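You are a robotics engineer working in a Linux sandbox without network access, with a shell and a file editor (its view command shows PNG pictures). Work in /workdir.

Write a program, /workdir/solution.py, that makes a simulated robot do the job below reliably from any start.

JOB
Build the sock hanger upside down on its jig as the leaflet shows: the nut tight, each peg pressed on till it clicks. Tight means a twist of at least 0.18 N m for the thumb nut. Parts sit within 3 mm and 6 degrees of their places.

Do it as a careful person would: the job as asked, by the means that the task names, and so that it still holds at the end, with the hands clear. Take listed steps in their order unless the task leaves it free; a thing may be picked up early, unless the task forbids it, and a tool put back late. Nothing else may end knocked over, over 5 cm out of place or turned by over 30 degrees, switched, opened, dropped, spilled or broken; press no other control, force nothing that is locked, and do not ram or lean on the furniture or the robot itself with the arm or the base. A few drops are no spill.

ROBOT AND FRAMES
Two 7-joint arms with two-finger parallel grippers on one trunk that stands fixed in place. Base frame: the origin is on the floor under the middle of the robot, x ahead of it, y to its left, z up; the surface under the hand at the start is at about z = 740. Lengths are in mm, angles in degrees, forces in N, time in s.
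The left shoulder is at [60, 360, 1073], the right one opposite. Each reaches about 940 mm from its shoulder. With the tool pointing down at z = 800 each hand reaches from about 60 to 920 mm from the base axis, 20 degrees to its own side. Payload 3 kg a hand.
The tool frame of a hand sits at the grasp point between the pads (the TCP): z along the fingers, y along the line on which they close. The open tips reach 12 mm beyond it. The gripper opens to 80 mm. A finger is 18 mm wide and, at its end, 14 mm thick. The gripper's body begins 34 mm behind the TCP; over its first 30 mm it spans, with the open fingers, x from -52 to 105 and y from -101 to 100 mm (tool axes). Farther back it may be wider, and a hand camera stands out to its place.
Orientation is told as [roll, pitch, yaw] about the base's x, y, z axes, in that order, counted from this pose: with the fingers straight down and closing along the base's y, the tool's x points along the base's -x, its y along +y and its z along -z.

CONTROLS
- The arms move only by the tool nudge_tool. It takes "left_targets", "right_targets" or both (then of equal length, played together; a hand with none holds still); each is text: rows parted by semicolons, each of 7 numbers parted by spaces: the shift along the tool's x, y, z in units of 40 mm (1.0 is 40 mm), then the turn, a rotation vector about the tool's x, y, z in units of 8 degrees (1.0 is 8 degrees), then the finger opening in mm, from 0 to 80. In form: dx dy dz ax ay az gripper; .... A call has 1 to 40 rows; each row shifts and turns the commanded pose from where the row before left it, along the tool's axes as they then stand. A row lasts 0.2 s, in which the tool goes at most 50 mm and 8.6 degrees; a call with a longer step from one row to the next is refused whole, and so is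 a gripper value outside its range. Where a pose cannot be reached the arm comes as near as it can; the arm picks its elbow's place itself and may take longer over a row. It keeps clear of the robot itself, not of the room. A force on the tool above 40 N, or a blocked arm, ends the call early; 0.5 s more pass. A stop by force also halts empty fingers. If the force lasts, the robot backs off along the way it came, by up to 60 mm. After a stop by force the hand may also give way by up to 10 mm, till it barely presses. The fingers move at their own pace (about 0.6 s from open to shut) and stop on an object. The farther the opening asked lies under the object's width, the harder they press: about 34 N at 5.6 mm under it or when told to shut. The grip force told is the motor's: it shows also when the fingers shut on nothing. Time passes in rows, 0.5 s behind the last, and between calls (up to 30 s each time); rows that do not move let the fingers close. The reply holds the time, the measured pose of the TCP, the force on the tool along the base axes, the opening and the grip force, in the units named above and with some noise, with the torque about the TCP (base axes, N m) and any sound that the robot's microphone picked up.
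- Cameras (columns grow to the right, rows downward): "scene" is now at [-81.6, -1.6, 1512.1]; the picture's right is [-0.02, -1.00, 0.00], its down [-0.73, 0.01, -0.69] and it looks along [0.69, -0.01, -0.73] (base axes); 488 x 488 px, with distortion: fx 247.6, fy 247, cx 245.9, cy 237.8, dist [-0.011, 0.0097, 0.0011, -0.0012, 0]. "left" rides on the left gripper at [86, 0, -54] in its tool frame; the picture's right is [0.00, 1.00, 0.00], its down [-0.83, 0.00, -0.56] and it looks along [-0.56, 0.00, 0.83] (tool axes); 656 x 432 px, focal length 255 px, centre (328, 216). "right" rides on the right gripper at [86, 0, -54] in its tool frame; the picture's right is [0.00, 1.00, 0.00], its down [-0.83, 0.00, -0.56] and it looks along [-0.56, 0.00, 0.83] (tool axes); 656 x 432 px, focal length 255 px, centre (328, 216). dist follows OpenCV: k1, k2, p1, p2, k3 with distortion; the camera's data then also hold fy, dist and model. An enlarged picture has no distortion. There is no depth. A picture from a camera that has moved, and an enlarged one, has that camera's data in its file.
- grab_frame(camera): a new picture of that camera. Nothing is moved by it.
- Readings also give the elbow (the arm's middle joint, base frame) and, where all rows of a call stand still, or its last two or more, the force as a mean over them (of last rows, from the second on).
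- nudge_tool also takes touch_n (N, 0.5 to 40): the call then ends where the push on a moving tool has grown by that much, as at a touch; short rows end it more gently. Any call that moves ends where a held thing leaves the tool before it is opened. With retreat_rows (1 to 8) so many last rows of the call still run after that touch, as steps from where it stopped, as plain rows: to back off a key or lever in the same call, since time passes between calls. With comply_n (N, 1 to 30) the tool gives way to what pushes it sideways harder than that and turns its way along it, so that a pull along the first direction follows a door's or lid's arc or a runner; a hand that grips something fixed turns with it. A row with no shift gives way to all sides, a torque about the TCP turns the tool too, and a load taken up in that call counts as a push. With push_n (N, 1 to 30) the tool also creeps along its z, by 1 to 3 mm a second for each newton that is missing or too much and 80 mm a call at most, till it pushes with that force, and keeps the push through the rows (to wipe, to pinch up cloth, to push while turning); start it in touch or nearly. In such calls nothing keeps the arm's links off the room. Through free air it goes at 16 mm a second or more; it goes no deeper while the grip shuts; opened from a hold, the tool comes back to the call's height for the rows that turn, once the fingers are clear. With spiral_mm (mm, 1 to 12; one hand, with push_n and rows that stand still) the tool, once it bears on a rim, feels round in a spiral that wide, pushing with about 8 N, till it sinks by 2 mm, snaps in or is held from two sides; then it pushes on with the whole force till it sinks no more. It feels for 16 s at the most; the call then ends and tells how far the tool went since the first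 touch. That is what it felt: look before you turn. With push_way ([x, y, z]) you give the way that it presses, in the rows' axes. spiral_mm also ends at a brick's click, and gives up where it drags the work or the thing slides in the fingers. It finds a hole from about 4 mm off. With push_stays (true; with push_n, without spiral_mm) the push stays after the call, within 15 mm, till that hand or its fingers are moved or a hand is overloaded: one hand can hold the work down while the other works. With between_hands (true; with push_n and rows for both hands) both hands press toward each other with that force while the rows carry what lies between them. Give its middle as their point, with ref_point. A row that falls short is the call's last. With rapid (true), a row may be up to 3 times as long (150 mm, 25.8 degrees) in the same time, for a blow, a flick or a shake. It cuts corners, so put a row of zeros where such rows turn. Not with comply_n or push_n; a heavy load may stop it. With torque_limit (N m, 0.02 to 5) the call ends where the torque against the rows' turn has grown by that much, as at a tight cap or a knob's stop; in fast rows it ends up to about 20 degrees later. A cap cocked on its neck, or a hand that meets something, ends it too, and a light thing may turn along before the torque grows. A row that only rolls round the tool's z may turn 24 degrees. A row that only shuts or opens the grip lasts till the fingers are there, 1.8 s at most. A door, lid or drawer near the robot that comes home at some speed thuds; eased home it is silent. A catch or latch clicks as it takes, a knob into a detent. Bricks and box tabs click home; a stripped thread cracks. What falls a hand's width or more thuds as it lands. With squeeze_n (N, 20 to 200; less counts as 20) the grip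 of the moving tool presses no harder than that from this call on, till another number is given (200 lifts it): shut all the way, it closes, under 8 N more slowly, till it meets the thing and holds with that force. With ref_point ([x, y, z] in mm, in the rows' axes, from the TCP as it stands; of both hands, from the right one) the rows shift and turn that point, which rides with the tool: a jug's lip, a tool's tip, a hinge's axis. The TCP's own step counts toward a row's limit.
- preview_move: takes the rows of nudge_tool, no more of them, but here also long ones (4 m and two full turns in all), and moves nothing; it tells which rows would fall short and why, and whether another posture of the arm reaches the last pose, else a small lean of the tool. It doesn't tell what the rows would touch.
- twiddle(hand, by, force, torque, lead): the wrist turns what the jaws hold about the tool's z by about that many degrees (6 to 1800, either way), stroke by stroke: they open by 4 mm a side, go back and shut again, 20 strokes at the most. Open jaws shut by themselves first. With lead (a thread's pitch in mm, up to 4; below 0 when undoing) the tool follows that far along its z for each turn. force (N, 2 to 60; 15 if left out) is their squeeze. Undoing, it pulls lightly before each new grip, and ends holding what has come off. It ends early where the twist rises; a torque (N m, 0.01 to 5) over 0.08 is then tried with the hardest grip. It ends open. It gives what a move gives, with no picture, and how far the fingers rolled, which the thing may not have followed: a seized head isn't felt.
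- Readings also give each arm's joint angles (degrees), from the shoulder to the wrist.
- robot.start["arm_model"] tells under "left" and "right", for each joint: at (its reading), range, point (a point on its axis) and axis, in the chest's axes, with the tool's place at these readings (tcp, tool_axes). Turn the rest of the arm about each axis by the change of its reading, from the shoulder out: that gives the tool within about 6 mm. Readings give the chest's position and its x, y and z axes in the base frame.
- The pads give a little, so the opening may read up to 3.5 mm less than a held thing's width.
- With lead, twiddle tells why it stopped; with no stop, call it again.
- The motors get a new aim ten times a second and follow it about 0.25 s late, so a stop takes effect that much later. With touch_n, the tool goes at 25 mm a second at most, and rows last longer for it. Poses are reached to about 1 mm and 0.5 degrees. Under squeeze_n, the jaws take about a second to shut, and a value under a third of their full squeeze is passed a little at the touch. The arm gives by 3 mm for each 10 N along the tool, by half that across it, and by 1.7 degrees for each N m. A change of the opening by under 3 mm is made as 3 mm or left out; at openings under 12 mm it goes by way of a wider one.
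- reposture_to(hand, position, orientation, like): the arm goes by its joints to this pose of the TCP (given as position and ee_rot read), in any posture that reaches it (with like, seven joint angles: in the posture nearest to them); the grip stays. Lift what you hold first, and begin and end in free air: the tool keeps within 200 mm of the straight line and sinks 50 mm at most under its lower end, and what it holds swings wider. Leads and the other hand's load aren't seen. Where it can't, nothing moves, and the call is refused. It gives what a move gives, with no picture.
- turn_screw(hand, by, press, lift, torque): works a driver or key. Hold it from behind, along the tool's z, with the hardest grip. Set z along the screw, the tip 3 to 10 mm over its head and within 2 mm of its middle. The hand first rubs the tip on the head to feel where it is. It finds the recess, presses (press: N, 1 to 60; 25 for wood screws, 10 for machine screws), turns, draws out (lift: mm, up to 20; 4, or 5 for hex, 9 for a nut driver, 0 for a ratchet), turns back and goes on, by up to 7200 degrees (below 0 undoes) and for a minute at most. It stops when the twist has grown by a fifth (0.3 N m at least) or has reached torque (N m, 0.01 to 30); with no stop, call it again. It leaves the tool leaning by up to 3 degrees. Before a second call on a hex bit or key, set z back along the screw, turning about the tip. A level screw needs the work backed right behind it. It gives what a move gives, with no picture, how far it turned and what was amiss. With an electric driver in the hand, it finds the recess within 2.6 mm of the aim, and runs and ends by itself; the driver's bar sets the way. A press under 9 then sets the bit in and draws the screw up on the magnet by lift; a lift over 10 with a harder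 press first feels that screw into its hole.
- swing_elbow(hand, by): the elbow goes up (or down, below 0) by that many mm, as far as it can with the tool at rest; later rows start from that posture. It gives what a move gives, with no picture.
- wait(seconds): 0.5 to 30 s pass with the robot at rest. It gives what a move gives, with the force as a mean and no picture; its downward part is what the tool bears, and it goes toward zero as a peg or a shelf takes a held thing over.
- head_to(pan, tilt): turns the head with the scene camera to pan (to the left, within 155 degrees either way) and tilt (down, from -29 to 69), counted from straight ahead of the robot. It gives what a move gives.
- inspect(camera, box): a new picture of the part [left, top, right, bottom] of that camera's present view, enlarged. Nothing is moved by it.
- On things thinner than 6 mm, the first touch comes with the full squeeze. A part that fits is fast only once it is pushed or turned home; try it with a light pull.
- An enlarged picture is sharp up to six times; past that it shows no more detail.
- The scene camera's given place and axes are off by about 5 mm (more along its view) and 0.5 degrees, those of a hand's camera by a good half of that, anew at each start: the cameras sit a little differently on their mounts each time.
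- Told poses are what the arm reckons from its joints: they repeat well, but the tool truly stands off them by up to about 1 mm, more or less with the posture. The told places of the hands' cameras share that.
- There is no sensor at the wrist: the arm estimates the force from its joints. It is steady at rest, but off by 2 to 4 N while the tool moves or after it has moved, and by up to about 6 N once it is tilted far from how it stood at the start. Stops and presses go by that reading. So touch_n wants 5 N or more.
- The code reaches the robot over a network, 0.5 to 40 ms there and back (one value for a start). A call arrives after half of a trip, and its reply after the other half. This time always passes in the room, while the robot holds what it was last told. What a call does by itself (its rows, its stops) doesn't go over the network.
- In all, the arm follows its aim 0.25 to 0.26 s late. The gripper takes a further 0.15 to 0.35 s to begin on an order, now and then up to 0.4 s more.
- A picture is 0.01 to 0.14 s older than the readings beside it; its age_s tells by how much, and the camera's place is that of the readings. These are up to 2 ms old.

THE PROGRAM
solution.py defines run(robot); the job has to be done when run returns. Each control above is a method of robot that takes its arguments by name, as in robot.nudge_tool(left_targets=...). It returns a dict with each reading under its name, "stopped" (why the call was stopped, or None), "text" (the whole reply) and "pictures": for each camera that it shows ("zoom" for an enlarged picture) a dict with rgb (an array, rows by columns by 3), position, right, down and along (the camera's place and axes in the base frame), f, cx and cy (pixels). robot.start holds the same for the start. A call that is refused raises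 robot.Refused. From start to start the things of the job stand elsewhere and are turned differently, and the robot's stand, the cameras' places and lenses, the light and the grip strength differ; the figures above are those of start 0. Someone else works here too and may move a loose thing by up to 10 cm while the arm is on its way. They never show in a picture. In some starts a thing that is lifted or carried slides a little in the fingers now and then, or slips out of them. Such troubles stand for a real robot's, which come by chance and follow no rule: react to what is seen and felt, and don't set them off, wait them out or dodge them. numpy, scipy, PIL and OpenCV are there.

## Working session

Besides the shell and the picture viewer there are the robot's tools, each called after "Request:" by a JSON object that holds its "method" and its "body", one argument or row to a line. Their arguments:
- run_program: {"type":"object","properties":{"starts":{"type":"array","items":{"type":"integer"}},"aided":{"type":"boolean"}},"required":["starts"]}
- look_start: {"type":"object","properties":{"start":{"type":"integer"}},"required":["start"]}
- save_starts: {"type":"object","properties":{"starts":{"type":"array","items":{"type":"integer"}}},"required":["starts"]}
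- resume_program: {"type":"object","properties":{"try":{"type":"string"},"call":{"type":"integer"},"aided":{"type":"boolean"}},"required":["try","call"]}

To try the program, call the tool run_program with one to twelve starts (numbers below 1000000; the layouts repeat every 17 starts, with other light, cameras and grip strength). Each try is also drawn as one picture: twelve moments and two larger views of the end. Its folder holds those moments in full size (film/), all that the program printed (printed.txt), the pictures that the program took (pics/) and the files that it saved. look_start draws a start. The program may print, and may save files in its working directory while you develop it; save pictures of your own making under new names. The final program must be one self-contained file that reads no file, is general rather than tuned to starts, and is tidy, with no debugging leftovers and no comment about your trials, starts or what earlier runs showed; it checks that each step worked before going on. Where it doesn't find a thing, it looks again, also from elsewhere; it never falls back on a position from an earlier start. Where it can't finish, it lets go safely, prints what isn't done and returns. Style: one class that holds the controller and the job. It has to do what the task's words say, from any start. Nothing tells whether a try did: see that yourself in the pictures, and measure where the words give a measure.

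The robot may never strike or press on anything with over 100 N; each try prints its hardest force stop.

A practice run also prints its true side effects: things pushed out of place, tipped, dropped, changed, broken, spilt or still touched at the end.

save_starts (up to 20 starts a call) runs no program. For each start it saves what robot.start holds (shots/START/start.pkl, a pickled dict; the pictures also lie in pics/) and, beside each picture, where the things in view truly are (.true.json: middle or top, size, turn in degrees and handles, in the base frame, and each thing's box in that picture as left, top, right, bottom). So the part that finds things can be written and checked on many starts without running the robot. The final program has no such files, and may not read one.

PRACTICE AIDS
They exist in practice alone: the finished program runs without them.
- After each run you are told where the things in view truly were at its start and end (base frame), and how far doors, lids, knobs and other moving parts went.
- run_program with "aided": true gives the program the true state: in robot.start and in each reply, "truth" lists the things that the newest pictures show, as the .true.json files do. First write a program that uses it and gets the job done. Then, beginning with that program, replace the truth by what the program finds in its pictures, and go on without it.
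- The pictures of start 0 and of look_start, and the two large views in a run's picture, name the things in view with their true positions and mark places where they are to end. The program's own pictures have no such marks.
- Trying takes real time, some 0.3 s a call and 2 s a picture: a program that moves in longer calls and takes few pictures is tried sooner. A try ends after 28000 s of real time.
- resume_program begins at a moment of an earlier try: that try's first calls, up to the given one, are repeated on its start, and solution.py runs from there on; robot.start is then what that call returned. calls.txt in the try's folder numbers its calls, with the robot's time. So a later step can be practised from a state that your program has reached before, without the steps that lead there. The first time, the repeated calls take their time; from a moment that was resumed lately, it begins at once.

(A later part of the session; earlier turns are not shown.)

```bash
cd /workdir/src; cat e_plan.py
```

```text
    # ---- choosing grasps

    @staticmethod
    def tip(lean):
        """How far the lowest corner of a leaning finger lies under the TCP."""
        return 12 * np.cos(np.radians(lean)) + 8.8 * np.sin(np.radians(abs(lean)))

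    @staticmethod
    def symmetry(kind):
        return [turn('z', angle) for angle in range(0, 360, 360 if kind == 'arm' else 180 if kind in PEGS else 15)]

    @staticmethod
    def gap(boxes, points):
        """The least distance between points and boxes, up to 25 mm."""
        points = points[((points > boxes[:, 0].min(0) - 25) & (points < boxes[:, 1].max(0) + 25)).all(1)]
        outside = np.maximum(boxes[:, None, 0] - points, points - boxes[:, None, 1]).clip(0)
        return np.sqrt((outside ** 2).sum(2).min(initial=625))

    def obstacles(self, *apart):
        """Points on all things but the given ones, drawn out downward so that they stand for a way from above."""
        points = np.vstack([self.cloud(thing) for thing in self.built + self.loose
                            if not any(thing is other for other in apart)])
        points = np.vstack([points - [0, 0, depth] for depth in (0, 12, 28, 48)])
        return points[np.unique(points[:, :3] // 2 @ [1e6, 1e3, 1], return_index=True)[1]]

    def effort(self, hand, pose, opening, obstacles, margin=2.5):
        """A cost that grows as a tool pose nears the arm's limits or the things round it; endless past them."""
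        spare, roll, wrist = self.stretch(hand, pose)
        lowest = min(carry(pose, self.hand_corners)[:, 2].min(), wrist[:, 2].min() - 72)
        if spare < margin or not -200 < roll < 117 or lowest < TABLE + 3 or slant(pose) < 113:
            return np.inf
        room = min(self.gap(hand_boxes(opening), carry(inv(pose), obstacles)),
                   norm(obstacles - wrist[:, None], axis=2).min() - 72)
        return np.inf if room < margin else 14 / room + 8 / spare + max(0, roll - 95) / 12

    def grasps(self, thing):
        """Ways to hold a thing: a cost, the tool's pose in the thing's frame, and the width."""
        kind, leans = thing.kind, (0, 10, 20, 27, 33, 38, 42, 46)
        if fallen(thing.pose):
            ways = self.lying_grasps(thing)
        elif kind == 'arm':
            ways = [(abs(lean) / 20 + (x + 22) / 25, tool(x, 0, self.tip(lean) + 2, side, lean), 16)
                    for x, side, lean in product((-22, -12, 0, 16), (0, 180), (-12, *leans[:6]))]
        elif kind in PEGS:
            ways = [(lean / 15 + (z - 52) / 8, tool(0, 0, z, 0, lean), 11.8)
                    for z, lean in product((52, 57), (0, 8, 15, 19, 26, 33, 40, 43))]
        else:
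            floor, width = (4.7, 20) if kind == 'disc' else (1.5, 29)
            ways = [(lean / 20, tool(0, 0, floor + self.tip(lean), 0, lean), width) for lean in leans]
        own = self.shapes[kind].edges[:, :3]
        return [way for way in ways if self.gap(hand_boxes(), carry(inv(way[1]), own)) > 2]

    def lying_grasps(self, thing):
        """Level grasps on a thing that has fallen over; from the leaning ones a turn of the hand stands it up."""
        kind, pose, leans = thing.kind, thing.pose, (0, -12, 15, 30)
        if kind == 'arm':
            places = [((x, 0, 5), azimuth(pose[:3, 0]), 10) for x in (-12, -30, 27)]
        elif kind in PEGS:
            heading, leans = azimuth(pose[:3, 2]), leans + (-25, 40, 48, 51)
            across = abs(pose[2, 1::-1]) / norm(pose[2, :2])
            places = [((0, 0, z), heading, across @ (21.6 - 0.208 * z, 11.8)) for z in (22, 29, 36, 43, 50)]
            places.append(((0, 0, 28.7), heading + 90, 57.4))  # from end to end
        else:
            places, leans = [((0, 0, 6), azimuth(pose[:3, 2]), 29)] * (kind == 'nut'), leans + (-25, 49)
        ways = []
        for (place, heading, width), way, lean in product(places, (0, 180), leans):
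            x, y, z = carry(pose, place)
            grasp = tool(x, y, z - 3.8 + self.tip(lean), heading + way, lean)
            ways.append((abs(lean) / 40 + 2 * (width > 40), inv(pose) @ grasp, width))
        return ways

    def holds(self, thing, obstacles):
        """The grasps in which a hand can take a thing where it lies."""
        turns, options = self.symmetry(thing.kind)[:1 if fallen(thing.pose) else None], []
        for hand, (number, (cost, grasp, width)), twist, (play, extra) in product(
                HANDS, enumerate(self.grasps(thing)), turns, ((11, 0), (6, 1.5))):
            cost += extra + 0.5 * (hand in self.parked)
            cost += self.effort(hand, thing.pose @ twist @ grasp, width + play, obstacles)
            if cost < np.inf:
                options.append(SimpleNamespace(cost=cost, hand=hand, thing=thing, number=number, twist=twist,
                                               grasp=twist @ grasp, width=width, opening=width + play))
        return options

    def plans(self, thing, seats, *apart):
        """For each of the seats that a thing can be brought to, the best way to do it."""
        obstacles, turns = self.obstacles(thing, *apart), self.symmetry(thing.kind)
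        holds = self.holds(thing, obstacles)
        for seat in seats:
            ends, options = {}, []
            for hold in holds:
                if (key := (hold.hand, hold.number)) not in ends:
                    grasp = inv(hold.twist) @ hold.grasp
                    ends[key] = min(((self.effort(hold.hand, seat @ twist @ grasp, hold.width + 9, obstacles),
                                      seat @ twist) for twist in turns), key=lambda end: end[0])
                cost, goal = ends[key]
                if cost < np.inf:
                    options.append(SimpleNamespace(**{**vars(hold), 'cost': hold.cost + cost},
                                                   goal=goal @ inv(hold.twist)))
            for option in sorted(options, key=lambda option: option.cost)[:20]:
                if all(self.posture(option.hand, pose @ option.grasp)[1] < 0.5 for pose in (thing.pose, option.goal)):
                    yield option
                    break

    def plan(self, things, seat, *apart):
        """The best way to bring one of the things into the pose of a seat, or None."""
        options = [option for thing in things for option in self.plans(thing, [seat], *apart)]
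        return min(options, key=lambda option: option.cost, default=None)

    @staticmethod
    def moved(thing, pose):
        return SimpleNamespace(kind=thing.kind, pose=pose)

    def free_places(self, thing, attitude=np.eye(4)):
        """Poses for a thing, upright or in a given attitude, on bare table beside the jig; the nearest first."""
        form, obstacles = self.shapes[thing.kind], self.obstacles(thing)[:, :2]
        body = carry(attitude, form.edges[:, :3])
        rest = at(*-carry(attitude, form.middle)[:2], -body[:, 2].min()) @ attitude
        room = 25 + norm(carry(rest, form.edges[:, :3])[:, :2], axis=1).max()
        spots = [carry(self.jig.pose, [x, y * side, 0])
                 for x, y, side in product((-130, -90, -30, 30), (90, 130, 190, 250, 310, 380), (1, -1))]
        spots = [spot for spot in spots if norm(obstacles - spot[:2], axis=1).min() > room]
        waiting = [other.pose[:2, 3] for other in self.loose if fallen(other.pose) and not fallen(thing.pose)]
        spots.sort(key=lambda spot: 3 * abs(spot[0] - 695) + (-norm(spot[:2] - waiting[0]) if waiting else
                                                              norm(spot[:2] - thing.pose[:2, 3])))
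        yaws = range(0, 360 if slant(attitude) > 1 else 360 // len(self.symmetry(thing.kind)), 45)
        return [at(*spot[:2], TABLE) @ turn('z', yaw) @ rest
                for spot in spots[:16 if fallen(attitude) else 30] for yaw in yaws]

    def plan_upright(self, thing, seat, *apart):
        """A way to stand a thing where it can be taken to the seat; a peg off its narrow side may rock the last bit."""
        narrow = thing.kind in PEGS and abs(thing.pose[2, 0]) > 0.7
        places = self.free_places(thing, turn('y', 6 * narrow))
        return next((plan for plan in self.plans(thing, places, *apart)
                     if self.plan([self.moved(thing, plan.goal)], seat, thing, *apart)), None)

    def plan_detour(self, things, seat):
        """A way to stand one of the things in the open, or else to lay a fallen one where it can be righted."""
        for thing in things:
            if not (fallen(thing.pose) and askew(thing)) and (plan := self.plan_upright(thing, seat)):
                return plan
        for thing in things:
            for plan in self.plans(thing, self.free_places(thing, thing.pose) if fallen(thing.pose) else ()):
                if thing.kind == 'arm' or self.plan_upright(self.moved(thing, plan.goal), seat, thing):
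                    return plan
        return None

    def plan_clearing(self, things, seat):
        """A way to move aside the nearest of the parts that stand round one of the things."""
        for thing in things:
            middle = carry(thing.pose, self.shapes[thing.kind].middle)
            others = [other for other in self.loose if other is not thing and other.kind != 'board']
            for other in sorted(others, key=lambda other: norm(other.pose[:2, 3] - middle[:2])):
                if norm(other.pose[:2, 3] - middle[:2]) < 140 and not fallen(other.pose):
                    if first := self.plan_upright(other, seat):
                        return first
        return None

    def fingertip_moves(self, thing, way, obstacles):
        """Ways to shift a thing with one fingertip of the wide open hand: set behind it, or pressed on its flat top."""
        body, along = self.cloud(thing), way / norm(way)
        middle = carry(thing.pose, self.shapes[thing.kind].middle) * [1, 1, 0]
        lane = body[abs((body - middle) @ np.cross(along, [0, 0, 1])) < 12]
        behind = middle + along * (((lane - middle) @ along).min() - 15)
        floor, top = body[:, 2].min(), lane[:, 2].max()
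        touches = [(False, behind + [0, 0, z], azimuth(way) + side, 3 * (side % 90 > 0))
                   for z in (floor + 3.5, TABLE + 11.5) if floor + 3 < z < top - 4 for side in range(0, 360, 15)]
        if thing.kind not in PEGS or abs(thing.pose[2, 1]) > 0.7 and abs(thing.pose[:3, 2] @ along) > 0.9:
            touches += [(True, middle + [0, 0, top], side, 0) for side in range(0, 360, 15)]
        around, leans = np.vstack([obstacles, body]), (-10, 0, 10, 22, 28, 33, 38, 44, 52)
        for (pressed, point, side, cost), hand, lean, finger in product(touches, HANDS, leans, (47, -47)):
            start = tool(0, 0, 0, side, lean)
            start = at(*point - carry(start, [-5.5 * np.sign(lean), finger, 12])) @ start
            cost += self.effort(hand, start, 80, obstacles if pressed else around, 3) + pressed * abs(lean) / 8
            if cost < np.inf:
                yield SimpleNamespace(cost=cost, hand=hand, thing=thing, start=start, way=way, pressed=pressed)

    def plan_shift(self, things, seat):
        """A way to slide one of the things over the table to where it can be taken."""
        for thing in things:
            obstacles, body = self.obstacles(thing), self.cloud(thing)
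            pinned = thing.kind in PEGS and thing.pose[2, 3] > TABLE + 5
            if self.holds(thing, obstacles) if fallen(thing.pose) else pinned:
                continue
            options, tree = [], cKDTree(obstacles[obstacles[:, 2] > body[:, 2].min() + 2])
            for angle, (length, extra) in product(range(0, 360, 30), ((70, 0), (35, 3), (110, 5))):
                way = carry(turn('z', angle), [length, 0, 0])
                steps = [at(*way * share) for share in (0.15, 0.3, 0.5, 0.75, 1)]
                moved = self.moved(thing, steps[-1] @ thing.pose)
                room = min(tree.query(carry(step, body))[0].min() for step in steps)
                if room < 3 or self.cloud(moved)[:, 0].min() < NEAR_EDGE:
                    continue
                if self.holds(moved, obstacles) if fallen(thing.pose) else self.plan([moved], seat, thing):
                    for option in sorted(self.fingertip_moves(thing, way, obstacles), key=lambda move: move.cost)[:24]:
                        option.cost += extra + 3 * sum(norm(way - other) < 1 for other in self.shifts)
                        option.cost += sum(self.effort(option.hand, step @ option.start, 80, obstacles, 3)
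                                           for step in steps) / 3
                        options.append(option)
            for option in sorted(options, key=lambda option: option.cost):
                ends = option.start, at(*option.way) @ option.start
                if option.cost < np.inf and all(self.posture(option.hand, pose)[1] < 0.5 for pose in ends):
                    return option
        return None
```

```bash
cd /workdir/src; cat f_job.py
```

```text
    # ---- handling one part

    def measure(self, hand, form, pose, leeway, search, apart=(), others=()):
        """Fit a shape in a new close view, past the fingers, their load and the built parts.

        Where the fit is poor, it is begun again from the other poses.
        """
        screens = self.placed(thing for thing in self.built if not any(thing is other for other in apart))
        if self.held and form is not self.shapes[self.held.kind]:
            screens.append((self.shapes[self.held.kind], self.tcp(hand) @ self.held.in_hand))
        seen = self.visible(self.view(hand), form, pose, screens)
        if len(seen) < 10:
            return pose, 0.0
        view = self.photo(hand, carry(pose, seen[:, :3]))
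        best = self.fit([view], form, pose, leeway, search, screens)
        if best[1] < 0.5:
            best = max([best] + [self.fit([view], form, other, leeway, search, screens) for other in others],
                       key=lambda answer: answer[1])
        return best

    def pick(self, plan):
        """Look at the thing once more from close by, take it and lift it."""
        hand, thing = plan.hand, plan.thing
        self.travel(hand, self.within_reach(hand, at(z=45) @ thing.pose @ plan.grasp), plan.opening)
        view = self.photo(hand, self.cloud(thing), least=0.3)
        screens = self.placed(other for other in self.built + self.loose if other is not thing)
        pose, share = self.fit_lying([view], thing.kind, thing.pose, screens)
        if share < 0.45:
            self.forget(thing)
            raise RuntimeError('the %s is not where it was seen' % self.title(thing.kind))
        thing.pose = pose
        grasp = pose @ plan.grasp
        self.move(hand, (at(z=16) @ pose if fallen(pose) else pose @ at(z=16)) @ plan.grasp, pace=10)
        if self.feel_down(hand, grasp, (6, 8)) > 3:
            raise RuntimeError('the hand met something on its way to the %s' % self.title(thing.kind))
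        width = self.grip(hand, 0)
        if not (8 if askew(thing) else plan.width - 4) < width < plan.width + 2.5:
            raise RuntimeError('the fingers did not get hold of the %s' % self.title(thing.kind))
        thing.in_hand, thing.width, thing.hand = inv(self.tcp(hand)) @ pose, width, hand
        thing.in_hand[1, 3] = inv(plan.grasp)[1, 3]
        self.forget(thing)
        self.held = thing
        self.move(hand, self.within_reach(hand, at(z=16) @ self.tcp(hand)), pace=5)

    def check_hold(self):
        """Measure how the held part sits in the fingers, where it can slide down and swing."""
        thing = self.held
        form, tcp = self.shapes[thing.kind], self.tcp(thing.hand)
        view = self.photo(thing.hand, carry(tcp @ thing.in_hand, form.edges[:, :3]), least=0.3)
        pivot = at(*tcp[:3, 3]) @ turn('z', azimuth(tcp[:2, 1]) - 90)
        pose, share = self.fit([view], form, tcp @ thing.in_hand, (0.4, 0.3, 1.5, 0.2, 1.5, 0.3), 1, pivot=pivot)
        for swing in (0, 8, -8, 18, -18, 30, -30):
            if share < 0.8:
                start = tcp @ turn('y', swing) @ thing.in_hand
                other, found = self.fit([view], form, start, (1.5, 0.3, 5, 0.3, 5, 0.3), 6, pivot=pivot)
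                if found - 0.08 > share:
                    pose, share = other, found - 0.08
        if share > 0.35:
            thing.in_hand = inv(tcp) @ pose
        return share > 0.35

    def group(self, base):
        """A built part with those that sit close on it, and their common shape in its frame."""
        members = [base] + [thing for thing in self.built if thing.parent is base and thing.kind != 'arm']
        edges, planes = [], []
        for thing in members:
            form, pose = self.shapes[thing.kind], inv(base.pose) @ thing.pose
            vectors = (form.edges[:, :12].reshape(-1, 4, 3) @ pose[:3, :3].T).reshape(-1, 12)
            edges.append(np.c_[vectors[:, :3] + pose[:3, 3], vectors[:, 3:], form.edges[:, 12]])
            planes += [faces @ inv(pose) for faces in form.planes]
        return members, SimpleNamespace(edges=np.vstack(edges), planes=planes)

    def relocate(self, thing, pose):
        for child in self.built:
            if child.parent is thing:
                self.relocate(child, pose @ inv(thing.pose) @ child.pose)
        thing.pose = pose

    def locate(self, hand, base, sliding=True):
        """Measure a built part anew; the hub may have slid in its slot with all that is on it."""
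        members, form = self.group(base)
        pin = at(*self.hole(base.kind))
        others = [base.pose @ pin @ turn('z', angle) @ inv(pin) for angle in (3, -3, 6, -6)]
        covered = base is self.hub and self.fitted('disc')  # the round disc hides how the hub is turned
        leeway = 3, 3, 0, 0, 0, 0 if covered else 2
        pose, share = self.measure(hand, form, base.pose, leeway, 9, members, () if covered else others)
        if share < 0.35:
            raise RuntimeError('the %s on the jig could not be measured' % base.kind)
        if sliding:
            self.relocate(self.hub, at(y=carry(pose - base.pose, self.hole(base.kind))[1]) @ self.hub.pose)
        self.relocate(base, pose)

    def viewpoint(self, hand, goal, base, seat):
        """A tool pose near the goal from which the camera sees the seat past the fingers and their load."""
        members, form = self.group(base)
        near = norm(carry(inv(seat) @ base.pose, form.edges[:, :3]) - self.hole(self.held.kind), axis=1) < 32
        form.edges = form.edges[near][::3]
        screens = self.placed(thing for thing in self.built if not any(thing is other for other in members))
        load, obstacles = self.shapes[self.held.kind], self.obstacles()
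        heading = turn('z', azimuth(goal[:2, 0]))
        best = (-np.inf, None)
        for back, aside, height in product((0, 25, 50, 80), (0, 35, -35), (22, 45, 75)):
            above = at(z=ENTRY[self.held.kind] + height) @ goal
            pose = self.within_reach(hand, at(*carry(heading, [-back, aside, 0])) @ above)
            halfway = at(*(pose - above)[:3, 3] / 2) @ above
            if (back or aside) and min(min(self.gap(hand_boxes(self.held.width), carry(inv(step), obstacles)),
                                           self.gap(load.box[None], carry(inv(step @ self.held.in_hand), obstacles)))
                                       for step in (pose, halfway)) < 9:
                continue
            view = self.view(hand, pose=pose)
            seen = self.visible(view, form, base.pose, screens + [(load, pose @ self.held.in_hand)])
            ray = view.pose[:3, 3] - carry(seat, self.hole(self.held.kind))
            score = np.log(len(seen) + 1) - norm((pose - goal)[:3, 3]) / 150 - 2 * norm(ray[:2]) / ray[2]
            best = max(best, (score, pose), key=lambda option: option[0])
        return best[1]

    @staticmethod
    def hole(kind):
        return np.array([-50.0 if kind == 'arm' else 0.0, 0.0, 0.0])

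    def feel_down(self, hand, goal, forces):
        """Go on to a pose till something is felt, and again with each further force; return the height left."""
        for force in forces:
            if not self.move(hand, goal, pace=2.5, touch_n=force) or self.tcp(hand)[2, 3] < goal[2, 3] + 2.5:
                break
        return self.tcp(hand)[2, 3] - goal[2, 3]

    def lower(self, hand, goal, entry, forces=(6, 9)):
        """Bring the tool straight down on a goal, feeling for contact; return how far it stays above.

        The joints stick and slip, so the approach is repeated till it ends well in line.
        """
        level = self.tcp(hand)[2, 3] - goal[2, 3]
        if level > entry + 14:
            self.move(hand, self.within_reach(hand, at(z=level) @ goal), at(z=entry + 14) @ goal, pace=20)
        for _ in range(5):
            self.move(hand, at(z=entry + 8) @ goal, at(z=entry + 3) @ goal, pace=3)
            aside = (self.tcp(hand) - goal)[:2, 3]
            if norm(aside) < 0.45:
                break
        return self.feel_down(hand, at(*aside, -1.5) @ goal, forces) - 1.5

    def slip_on(self, hand, goal, seat, kind):
        """Lower a part into its seat, trying a little to each side where it stays up; tell whether it went in."""
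        for probe in PROBES:
            if self.lower(hand, at(*seat[:3, :2] @ probe) @ goal, ENTRY[kind]) < 3:
                return True
            self.move(hand, at(z=5) @ self.tcp(hand), pace=3)
        return False

    def press(self, hand, goal, kind):
        """Set a peg on its stud and press ever harder till it clicks; tell whether it did."""
        self.clicked = False
        if self.lower(hand, goal, ENTRY[kind], (6,)) < ENTRY[kind] + 3:
            way = carry(turn('z', self.bearing(hand, goal[:3, 3])), [-SPLAY, 0, -1])
            start, unloaded = self.tcp(hand), self.state[hand + '_force'][2] - 2
            for depth in np.arange(7, 40, 2.5):
                if self.clicked or self.state[hand + '_force'][2] > min(36, 35 + unloaded):
                    break
                self.move(hand, at(*depth * way) @ start, pace=1.3, touch_n=30)
            self.move(hand, at(z=self.tcp(hand)[2, 3] - goal[2, 3]) @ goal, pace=3)
        return self.clicked

    def draw_home(self, hand, base, seat):
        """By the part that the hand still holds, draw the hub and the arm to the middle of their play."""
        tcp = self.tcp(hand)
        if self.held.kind == 'arm':
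            goal = self.home @ turn('z', -PLAY) @ seat @ at(0.4) @ inv(self.held.in_hand)
            self.move(hand, at(z=tcp[2, 3] - goal[2, 3] + 0.5) @ goal, pace=0.7, touch_n=10)
        elif self.held.kind in PEGS:
            shift = ((self.home @ base.seat - base.pose) @ seat)[0, 3], (self.home - self.hub.pose)[1, 3]
            if norm(shift) > 1.2:
                self.move(hand, at(*shift) @ tcp, pace=1, touch_n=10)
        self.pressing.clear()

    def release(self, hand, lift):
        """Let go of the held part and rise clear of it."""
        thing, self.held = self.held, None
        if hand in self.pressing:
            self.move(hand, self.tcp(hand), pace=5)
        self.grip(hand, thing.width + 10)
        self.move(hand, at(z=10) @ self.tcp(hand), pace=5)
        self.move(hand, self.within_reach(hand, at(z=lift - 10) @ self.tcp(hand)), pace=20)
        return thing

    def set_down(self, place):
        """Put the held part on the table and look how it lies; an arm on its side is pushed over."""
        hand = self.held.hand
        self.travel(hand, self.within_reach(hand, at(z=30) @ place @ inv(self.held.in_hand)))
        self.check_hold()
        if self.lower(hand, place @ inv(self.held.in_hand), 6) > 12:
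            raise RuntimeError('something lies where the %s was to be set down' % self.title(self.held.kind))
        if self.held.kind == 'arm' and fallen(place):
            self.push_over(hand, -place[:3, 2] * [1, 1, 0])
        else:
            self.release(hand, 60)
        self.survey(*place[:2, 3])

    def push_over(self, hand, way):
        """Let go of an arm that stands on its side, and sweep a finger along over its upper edge."""
        self.held = None
        self.move(hand, self.tcp(hand), pace=5)
        self.grip(hand, 70)
        start = at(z=TABLE + 11.5 + self.tip(180 - slant(self.tcp(hand))) - self.tcp(hand)[2, 3]) @ self.tcp(hand)
        self.move(hand, start, at(*26 * way) @ start, pace=10)
        self.move(hand, at(*40 * way + [0, 0, 5]) @ start, at(*46 * way + [0, 0, 6]) @ start, pace=15)
        self.move(hand, self.within_reach(hand, at(z=40) @ self.tcp(hand)), pace=15)

    def install(self, base, seat):
        """Put the held part on its seat, which is given in the frame of the part that carries it."""
        hand, kind, taken = self.held.hand, self.held.kind, self.held.in_hand
        view = self.viewpoint(hand, base.pose @ seat @ inv(self.held.in_hand), base, base.pose @ seat)
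        self.travel(hand, view)
        for _ in range(3):
            if not self.check_hold() or kind in PEGS and norm((self.held.in_hand - taken)[:3, 3]) > 3.5:
                raise RuntimeError('the %s sits badly in the fingers' % self.title(kind))
            self.locate(hand, base)
            goal = base.pose @ seat @ inv(self.held.in_hand)
            if kind in ('disc', 'nut'):
                facing = azimuth(view[:2, 1]) - azimuth(goal[:2, 1])
                goal = base.pose @ seat @ turn('z', facing) @ inv(self.held.in_hand)
            if self.effort(hand, goal, self.held.width + 9, self.obstacles(), 0.5) == np.inf:
                raise RuntimeError('the %s cannot be brought to its seat as it is held' % self.title(kind))
            if kind == 'arm':
                goal = at(*0.6 * (base.pose @ seat)[:3, 0]) @ goal
            if self.press(hand, goal, kind) if kind in PEGS else self.slip_on(hand, goal, base.pose @ seat, kind):
                break
            above = at(z=view[2, 3] - self.tcp(hand)[2, 3]) @ self.tcp(hand)
            self.move(hand, at(z=12) @ self.tcp(hand), self.within_reach(hand, above), view, pace=10, rest=2)
        else:
            raise RuntimeError('the %s did not go home' % self.title(kind))
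        self.move(hand, self.tcp(hand), pace=5)
        self.draw_home(hand, base, seat)
        thing = self.release(hand, view[2, 3] - goal[2, 3])
        thing.pose, thing.parent, thing.seat = base.pose @ seat, base, seat
        self.built.append(thing)
        self.move(hand, view, pace=20, rest=2)
        self.locate(hand, base)
        form = self.shapes[kind]
        pose, share = self.measure(hand, form, thing.pose, (2, 2, 2, 2, 2, 3), 4, [thing])
        error = inv(thing.pose) @ pose
        if share < 0.35 or norm(carry(error, form.middle) - form.middle) > 4 or slant(error) > 4.5:
            thing.pose = pose
            self.loose.append(self.built.pop())
            raise RuntimeError('the %s does not sit right' % self.title(kind))

    def shift(self, plan):
        """Slide a thing over the table with one fingertip and look where it went."""
        hand, thing = plan.hand, plan.thing
        self.shifts.append(plan.way)
        self.travel(hand, self.within_reach(hand, at(z=30) @ plan.start), 80)
        if plan.pressed:
            self.lower(hand, at(z=-2) @ plan.start, 2, (6,))
            here = self.tcp(hand)
            self.pressing.clear()
            self.move(hand, *[here] * 6, at(*plan.way) @ here, pace=4, push_n=7, push_way=list(-here[2, :3]))
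        elif self.lower(hand, at(z=1.5) @ plan.start, 12, (6, 8)) < 2:
            self.move(hand, at(*plan.way) @ plan.start, pace=4, touch_n=10)
            self.move(hand, at(*-3 * plan.way / norm(plan.way)) @ self.tcp(hand))
        self.pressing.clear()
        self.move(hand, self.within_reach(hand, at(z=30) @ self.tcp(hand)), pace=10)
        self.survey(*thing.pose[:2, 3] + plan.way[:2] / 2)

    def fit_part(self, kind, base, seat):
        """Bring a loose part of a kind onto a seat, first moving it to where it can be taken if need be."""
        for _ in range(16):
            things, goal = self.search(kind), base.pose @ seat
            if plan := self.plan([thing for thing in things if not fallen(thing.pose)], goal):
                self.pick(plan)
                return self.install(base, inv(base.pose) @ plan.goal)
            plan = self.plan_detour(things, goal)
            if not plan and (slide := self.plan_shift(things, goal)):
                self.shift(slide)
            elif plan := plan or self.plan_clearing(things, goal):
                self.pick(plan)
                self.set_down(plan.goal)
            else:
                break
        self.loose = [thing for thing in self.loose if thing.kind != kind]
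        raise RuntimeError('no way was found to take the %s' % self.title(kind))

    def put_away(self):
        """Set the held part down on the table, upright if the hand allows, else as it hangs."""
        thing, hand = self.held, self.held.hand
        self.move(hand, self.safe(hand, self.tcp(hand)), pace=15)
        thing.pose, obstacles = self.tcp(hand) @ thing.in_hand, self.obstacles()
        places = [place @ twist for place in self.free_places(thing) for twist in self.symmetry(thing.kind)]
        for place in places + self.free_places(thing, thing.pose):
            if self.effort(hand, place @ inv(thing.in_hand), thing.width + 10, obstacles) < 6:
                return self.set_down(place)
        raise RuntimeError('there is no place to set the %s down' % self.title(thing.kind))

    def recover(self):
        """After a mishap: free the hand, and look again where things may have changed."""
        for hand in set(HANDS) - self.parked:
            x, y = self.tcp(hand)[:2, 3]
            if self.held:
                self.put_away()
            else:
                if self.opening[hand] == 0:
                    self.grip(hand, self.state[hand + '_grip_width'] + 10)
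                self.survey(x, y)

    def attempt(self, step, *arguments):
        """Do a step, putting things right and trying again when it goes wrong."""
        for count in range(8):
            try:
                if count:
                    self.recover()
                return step(*arguments)
            except (RuntimeError, self.robot.Refused) as trouble:
                reason = str(trouble)
                print('Trouble:', reason)
        raise RuntimeError(reason)

    # ---- the job

    def fitted(self, kind):
        return [thing for thing in self.built if thing.kind == kind]

    def arm_turns(self):
        """Look down on the jig and tell how far each arm is turned from its line; their mean turn is the hub's."""
        hand, _ = self.look_from_above(*self.home[:2, 3])
        self.locate(hand, self.hub)
        for arm in self.fitted('arm'):
            self.locate(hand, arm, sliding=False)
        turns = np.array([spin(inv(self.home @ arm.seat) @ arm.pose)[2] for arm in self.fitted('arm')])
        self.hub.pose = at(*(self.hub.pose - self.home)[:3, 3]) @ self.home @ turn('z', turns.mean().clip(-PLAY, PLAY))
        return turns

    def straighten(self, arm):
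        """Pinch a loose arm so that it lies as the hub will under the nut; tell whether a hand reached it."""
        obstacles, straight = self.obstacles(arm), self.home @ turn('z', -PLAY) @ arm.seat
        grasps = [straight @ tool(x, 0, self.tip(lean) + 3, side, lean)
                  for x, side, lean in product((16, 0, -12, -24), (0, 180), (0, 10, 20, 27, 33, 38, 42))]
        cost, hand, grasp = min(((self.effort(hand, grasp, 32, obstacles) - slant(grasp) / 20, hand, grasp)
                                 for hand, grasp in product(HANDS, grasps)), key=lambda option: option[0])
        if cost == np.inf:
            return False
        self.travel(hand, self.within_reach(hand, at(z=45) @ grasp), 32)
        if self.lower(hand, at(z=1.5) @ grasp, 10, (6,)) < 2:
            self.grip(hand, 0)
            self.grip(hand, 32)
            arm.pose = straight
        self.pressing.clear()
        self.move(hand, self.within_reach(hand, at(z=30) @ self.tcp(hand)), pace=10)
        return True

    def true_up(self):
        """Straighten the arms that lie off their lines, the worst one first."""
        for _ in range(5):
            errors = abs(self.arm_turns() + PLAY)
            if not any(errors[i] > 1.2 and self.straighten(self.fitted('arm')[i]) for i in np.argsort(-errors)):
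                break

    def over_nut(self):
        """Bring a hand over the nut and measure the hub; tell the hand and the nut's height over its seat."""
        nut, = self.fitted('nut')
        hand = max(HANDS, key=lambda side: self.stretch(side, nut.pose @ tool(0, 0, 10, 180))[0])
        self.travel(hand, self.within_reach(hand, self.hub.pose @ tool(0, 0, 92, 180)), 42)
        nut.pose, _ = self.measure(hand, self.shapes['nut'], nut.pose, (1, 1, 4, 0, 0, 0), 6, [nut])
        self.locate(hand, self.hub)
        return hand, np.clip((inv(self.hub.pose) @ nut.pose)[2, 3] - 22, 0, THREAD)

    def turn_nut(self, hand, height, tighter):
        """Take the nut where the hub belongs; slacken it, or run it down till the twist twice shows it tight."""
        aside = np.clip((self.home - self.hub.pose)[1, 3], -3, 3)
        goal = at(y=aside) @ self.hub.pose @ tool(0, 0, 35 + 0.6 * height, 180)
        self.lower(hand, goal, 10)
        self.pressing.clear()
        self.tight, stops = False, 0
        if tighter:
            for _ in range(5):
                self.state = self.robot.twiddle(hand=hand, by=1200, force=15, torque=TORQUE, lead=PITCH)
                stops += 'torque asked' in (self.state['stopped'] or '')
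                if stops == 2:
                    break
                drift = (self.tcp(hand) - goal)[:2, 3]
                if norm(drift) > 0.6:
                    self.move(hand, at(*-drift) @ self.tcp(hand), rest=1)
        else:
            self.grip(hand, 0)
            self.move(hand, self.tcp(hand) @ turn('z', -100))
        self.grip(hand, 42)
        self.move(hand, at(z=25) @ self.tcp(hand), pace=15)
        self.fitted('nut')[0].pose = self.hub.pose @ at(z=22)
        self.tight = stops == 2

    def tighten(self):
        """Turn the nut till the twist shows it tight and the camera shows it down on the disc."""
        for _ in range(5):
            hand, height = self.over_nut()
            self.tight &= height < 3
            if self.tight:
                return
            self.turn_nut(hand, height, True)
        raise RuntimeError('the nut did not come tight')

    def clamp(self):
        """True up the arms and tighten the nut; begin again if an arm has shifted under the disc."""
        for _ in range(3):
            if self.tight:
                self.turn_nut(*self.over_nut(), False)
            self.true_up()
            self.tighten()
            turns = self.arm_turns()
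            if abs(turns - turns.mean().clip(-2, 2)).max() < 1.5:
                return

    def prepare(self):
        """Check both cameras against the fingers, elsewhere if they do not show well, and find the jig."""
        self.park(*HANDS)
        for hand, side in zip(HANDS, (1, -1)):
            for x, y in self.stations()[:8:2]:
                if self.calibrate(hand):
                    break
                self.travel(hand, tool(x - 100, y * side, 1000, 180), 80)
            else:
                raise RuntimeError('the %s camera does not show the fingers clearly' % hand)
        self.find_jig()

    def build(self):
        """The steps of the leaflet, in its order; the arm beside the peg board gets its pegs last, which leaves room."""
        self.prepare()
        hub = self.hub
        for angle in (270, 90, 0, 180):
            self.attempt(self.fit_part, 'arm', hub, turn('z', angle) @ at(69))
        self.attempt(self.fit_part, 'disc', hub, at(z=10))
        self.attempt(self.fit_part, 'nut', hub, at(z=22 + THREAD))
        with suppress(RuntimeError):
            self.attempt(self.clamp)
        if not self.tight:
            self.attempt(self.tighten)
        self.attempt(self.fit_part, 'red', hub, at(z=36) @ turn('z', 90))
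        arms = sorted(self.fitted('arm'), key=lambda arm: (azimuth(arm.seat[:2, 3]) + 45) % 360)
        for (kind, x), arm in product((('yellow', 5), ('blue', 49)), arms):
            self.attempt(self.fit_part, kind, arm, at(x, 0, 10))

    def withdraw(self):
        """Set down what is still held, and take both hands out of the way."""
        if self.held:
            self.put_away()
        self.park(*HANDS)

    def work(self):
        """Do the job and tell what is left to do; whatever goes wrong, the hands let go and end clear."""
        for step in (self.build, lambda: self.attempt(self.withdraw)):
            try:
                step()
            except Exception as trouble:
                print('Stopped:', trouble)
        left = {kind: self.count(kind) - len(self.fitted(kind)) for kind in ('arm', 'disc', 'nut', *PEGS)}
        undone = ['%d %s%s to fit' % (number, self.title(kind), 's' * (number > 1))
                  for kind, number in left.items() if number]
        undone += ['the nut to tighten'] * (not self.tight)
        print('Not done: ' + ', '.join(undone) if undone else 'The hanger is built.')


def run(robot):
    HangerBuilder(robot).work()
```

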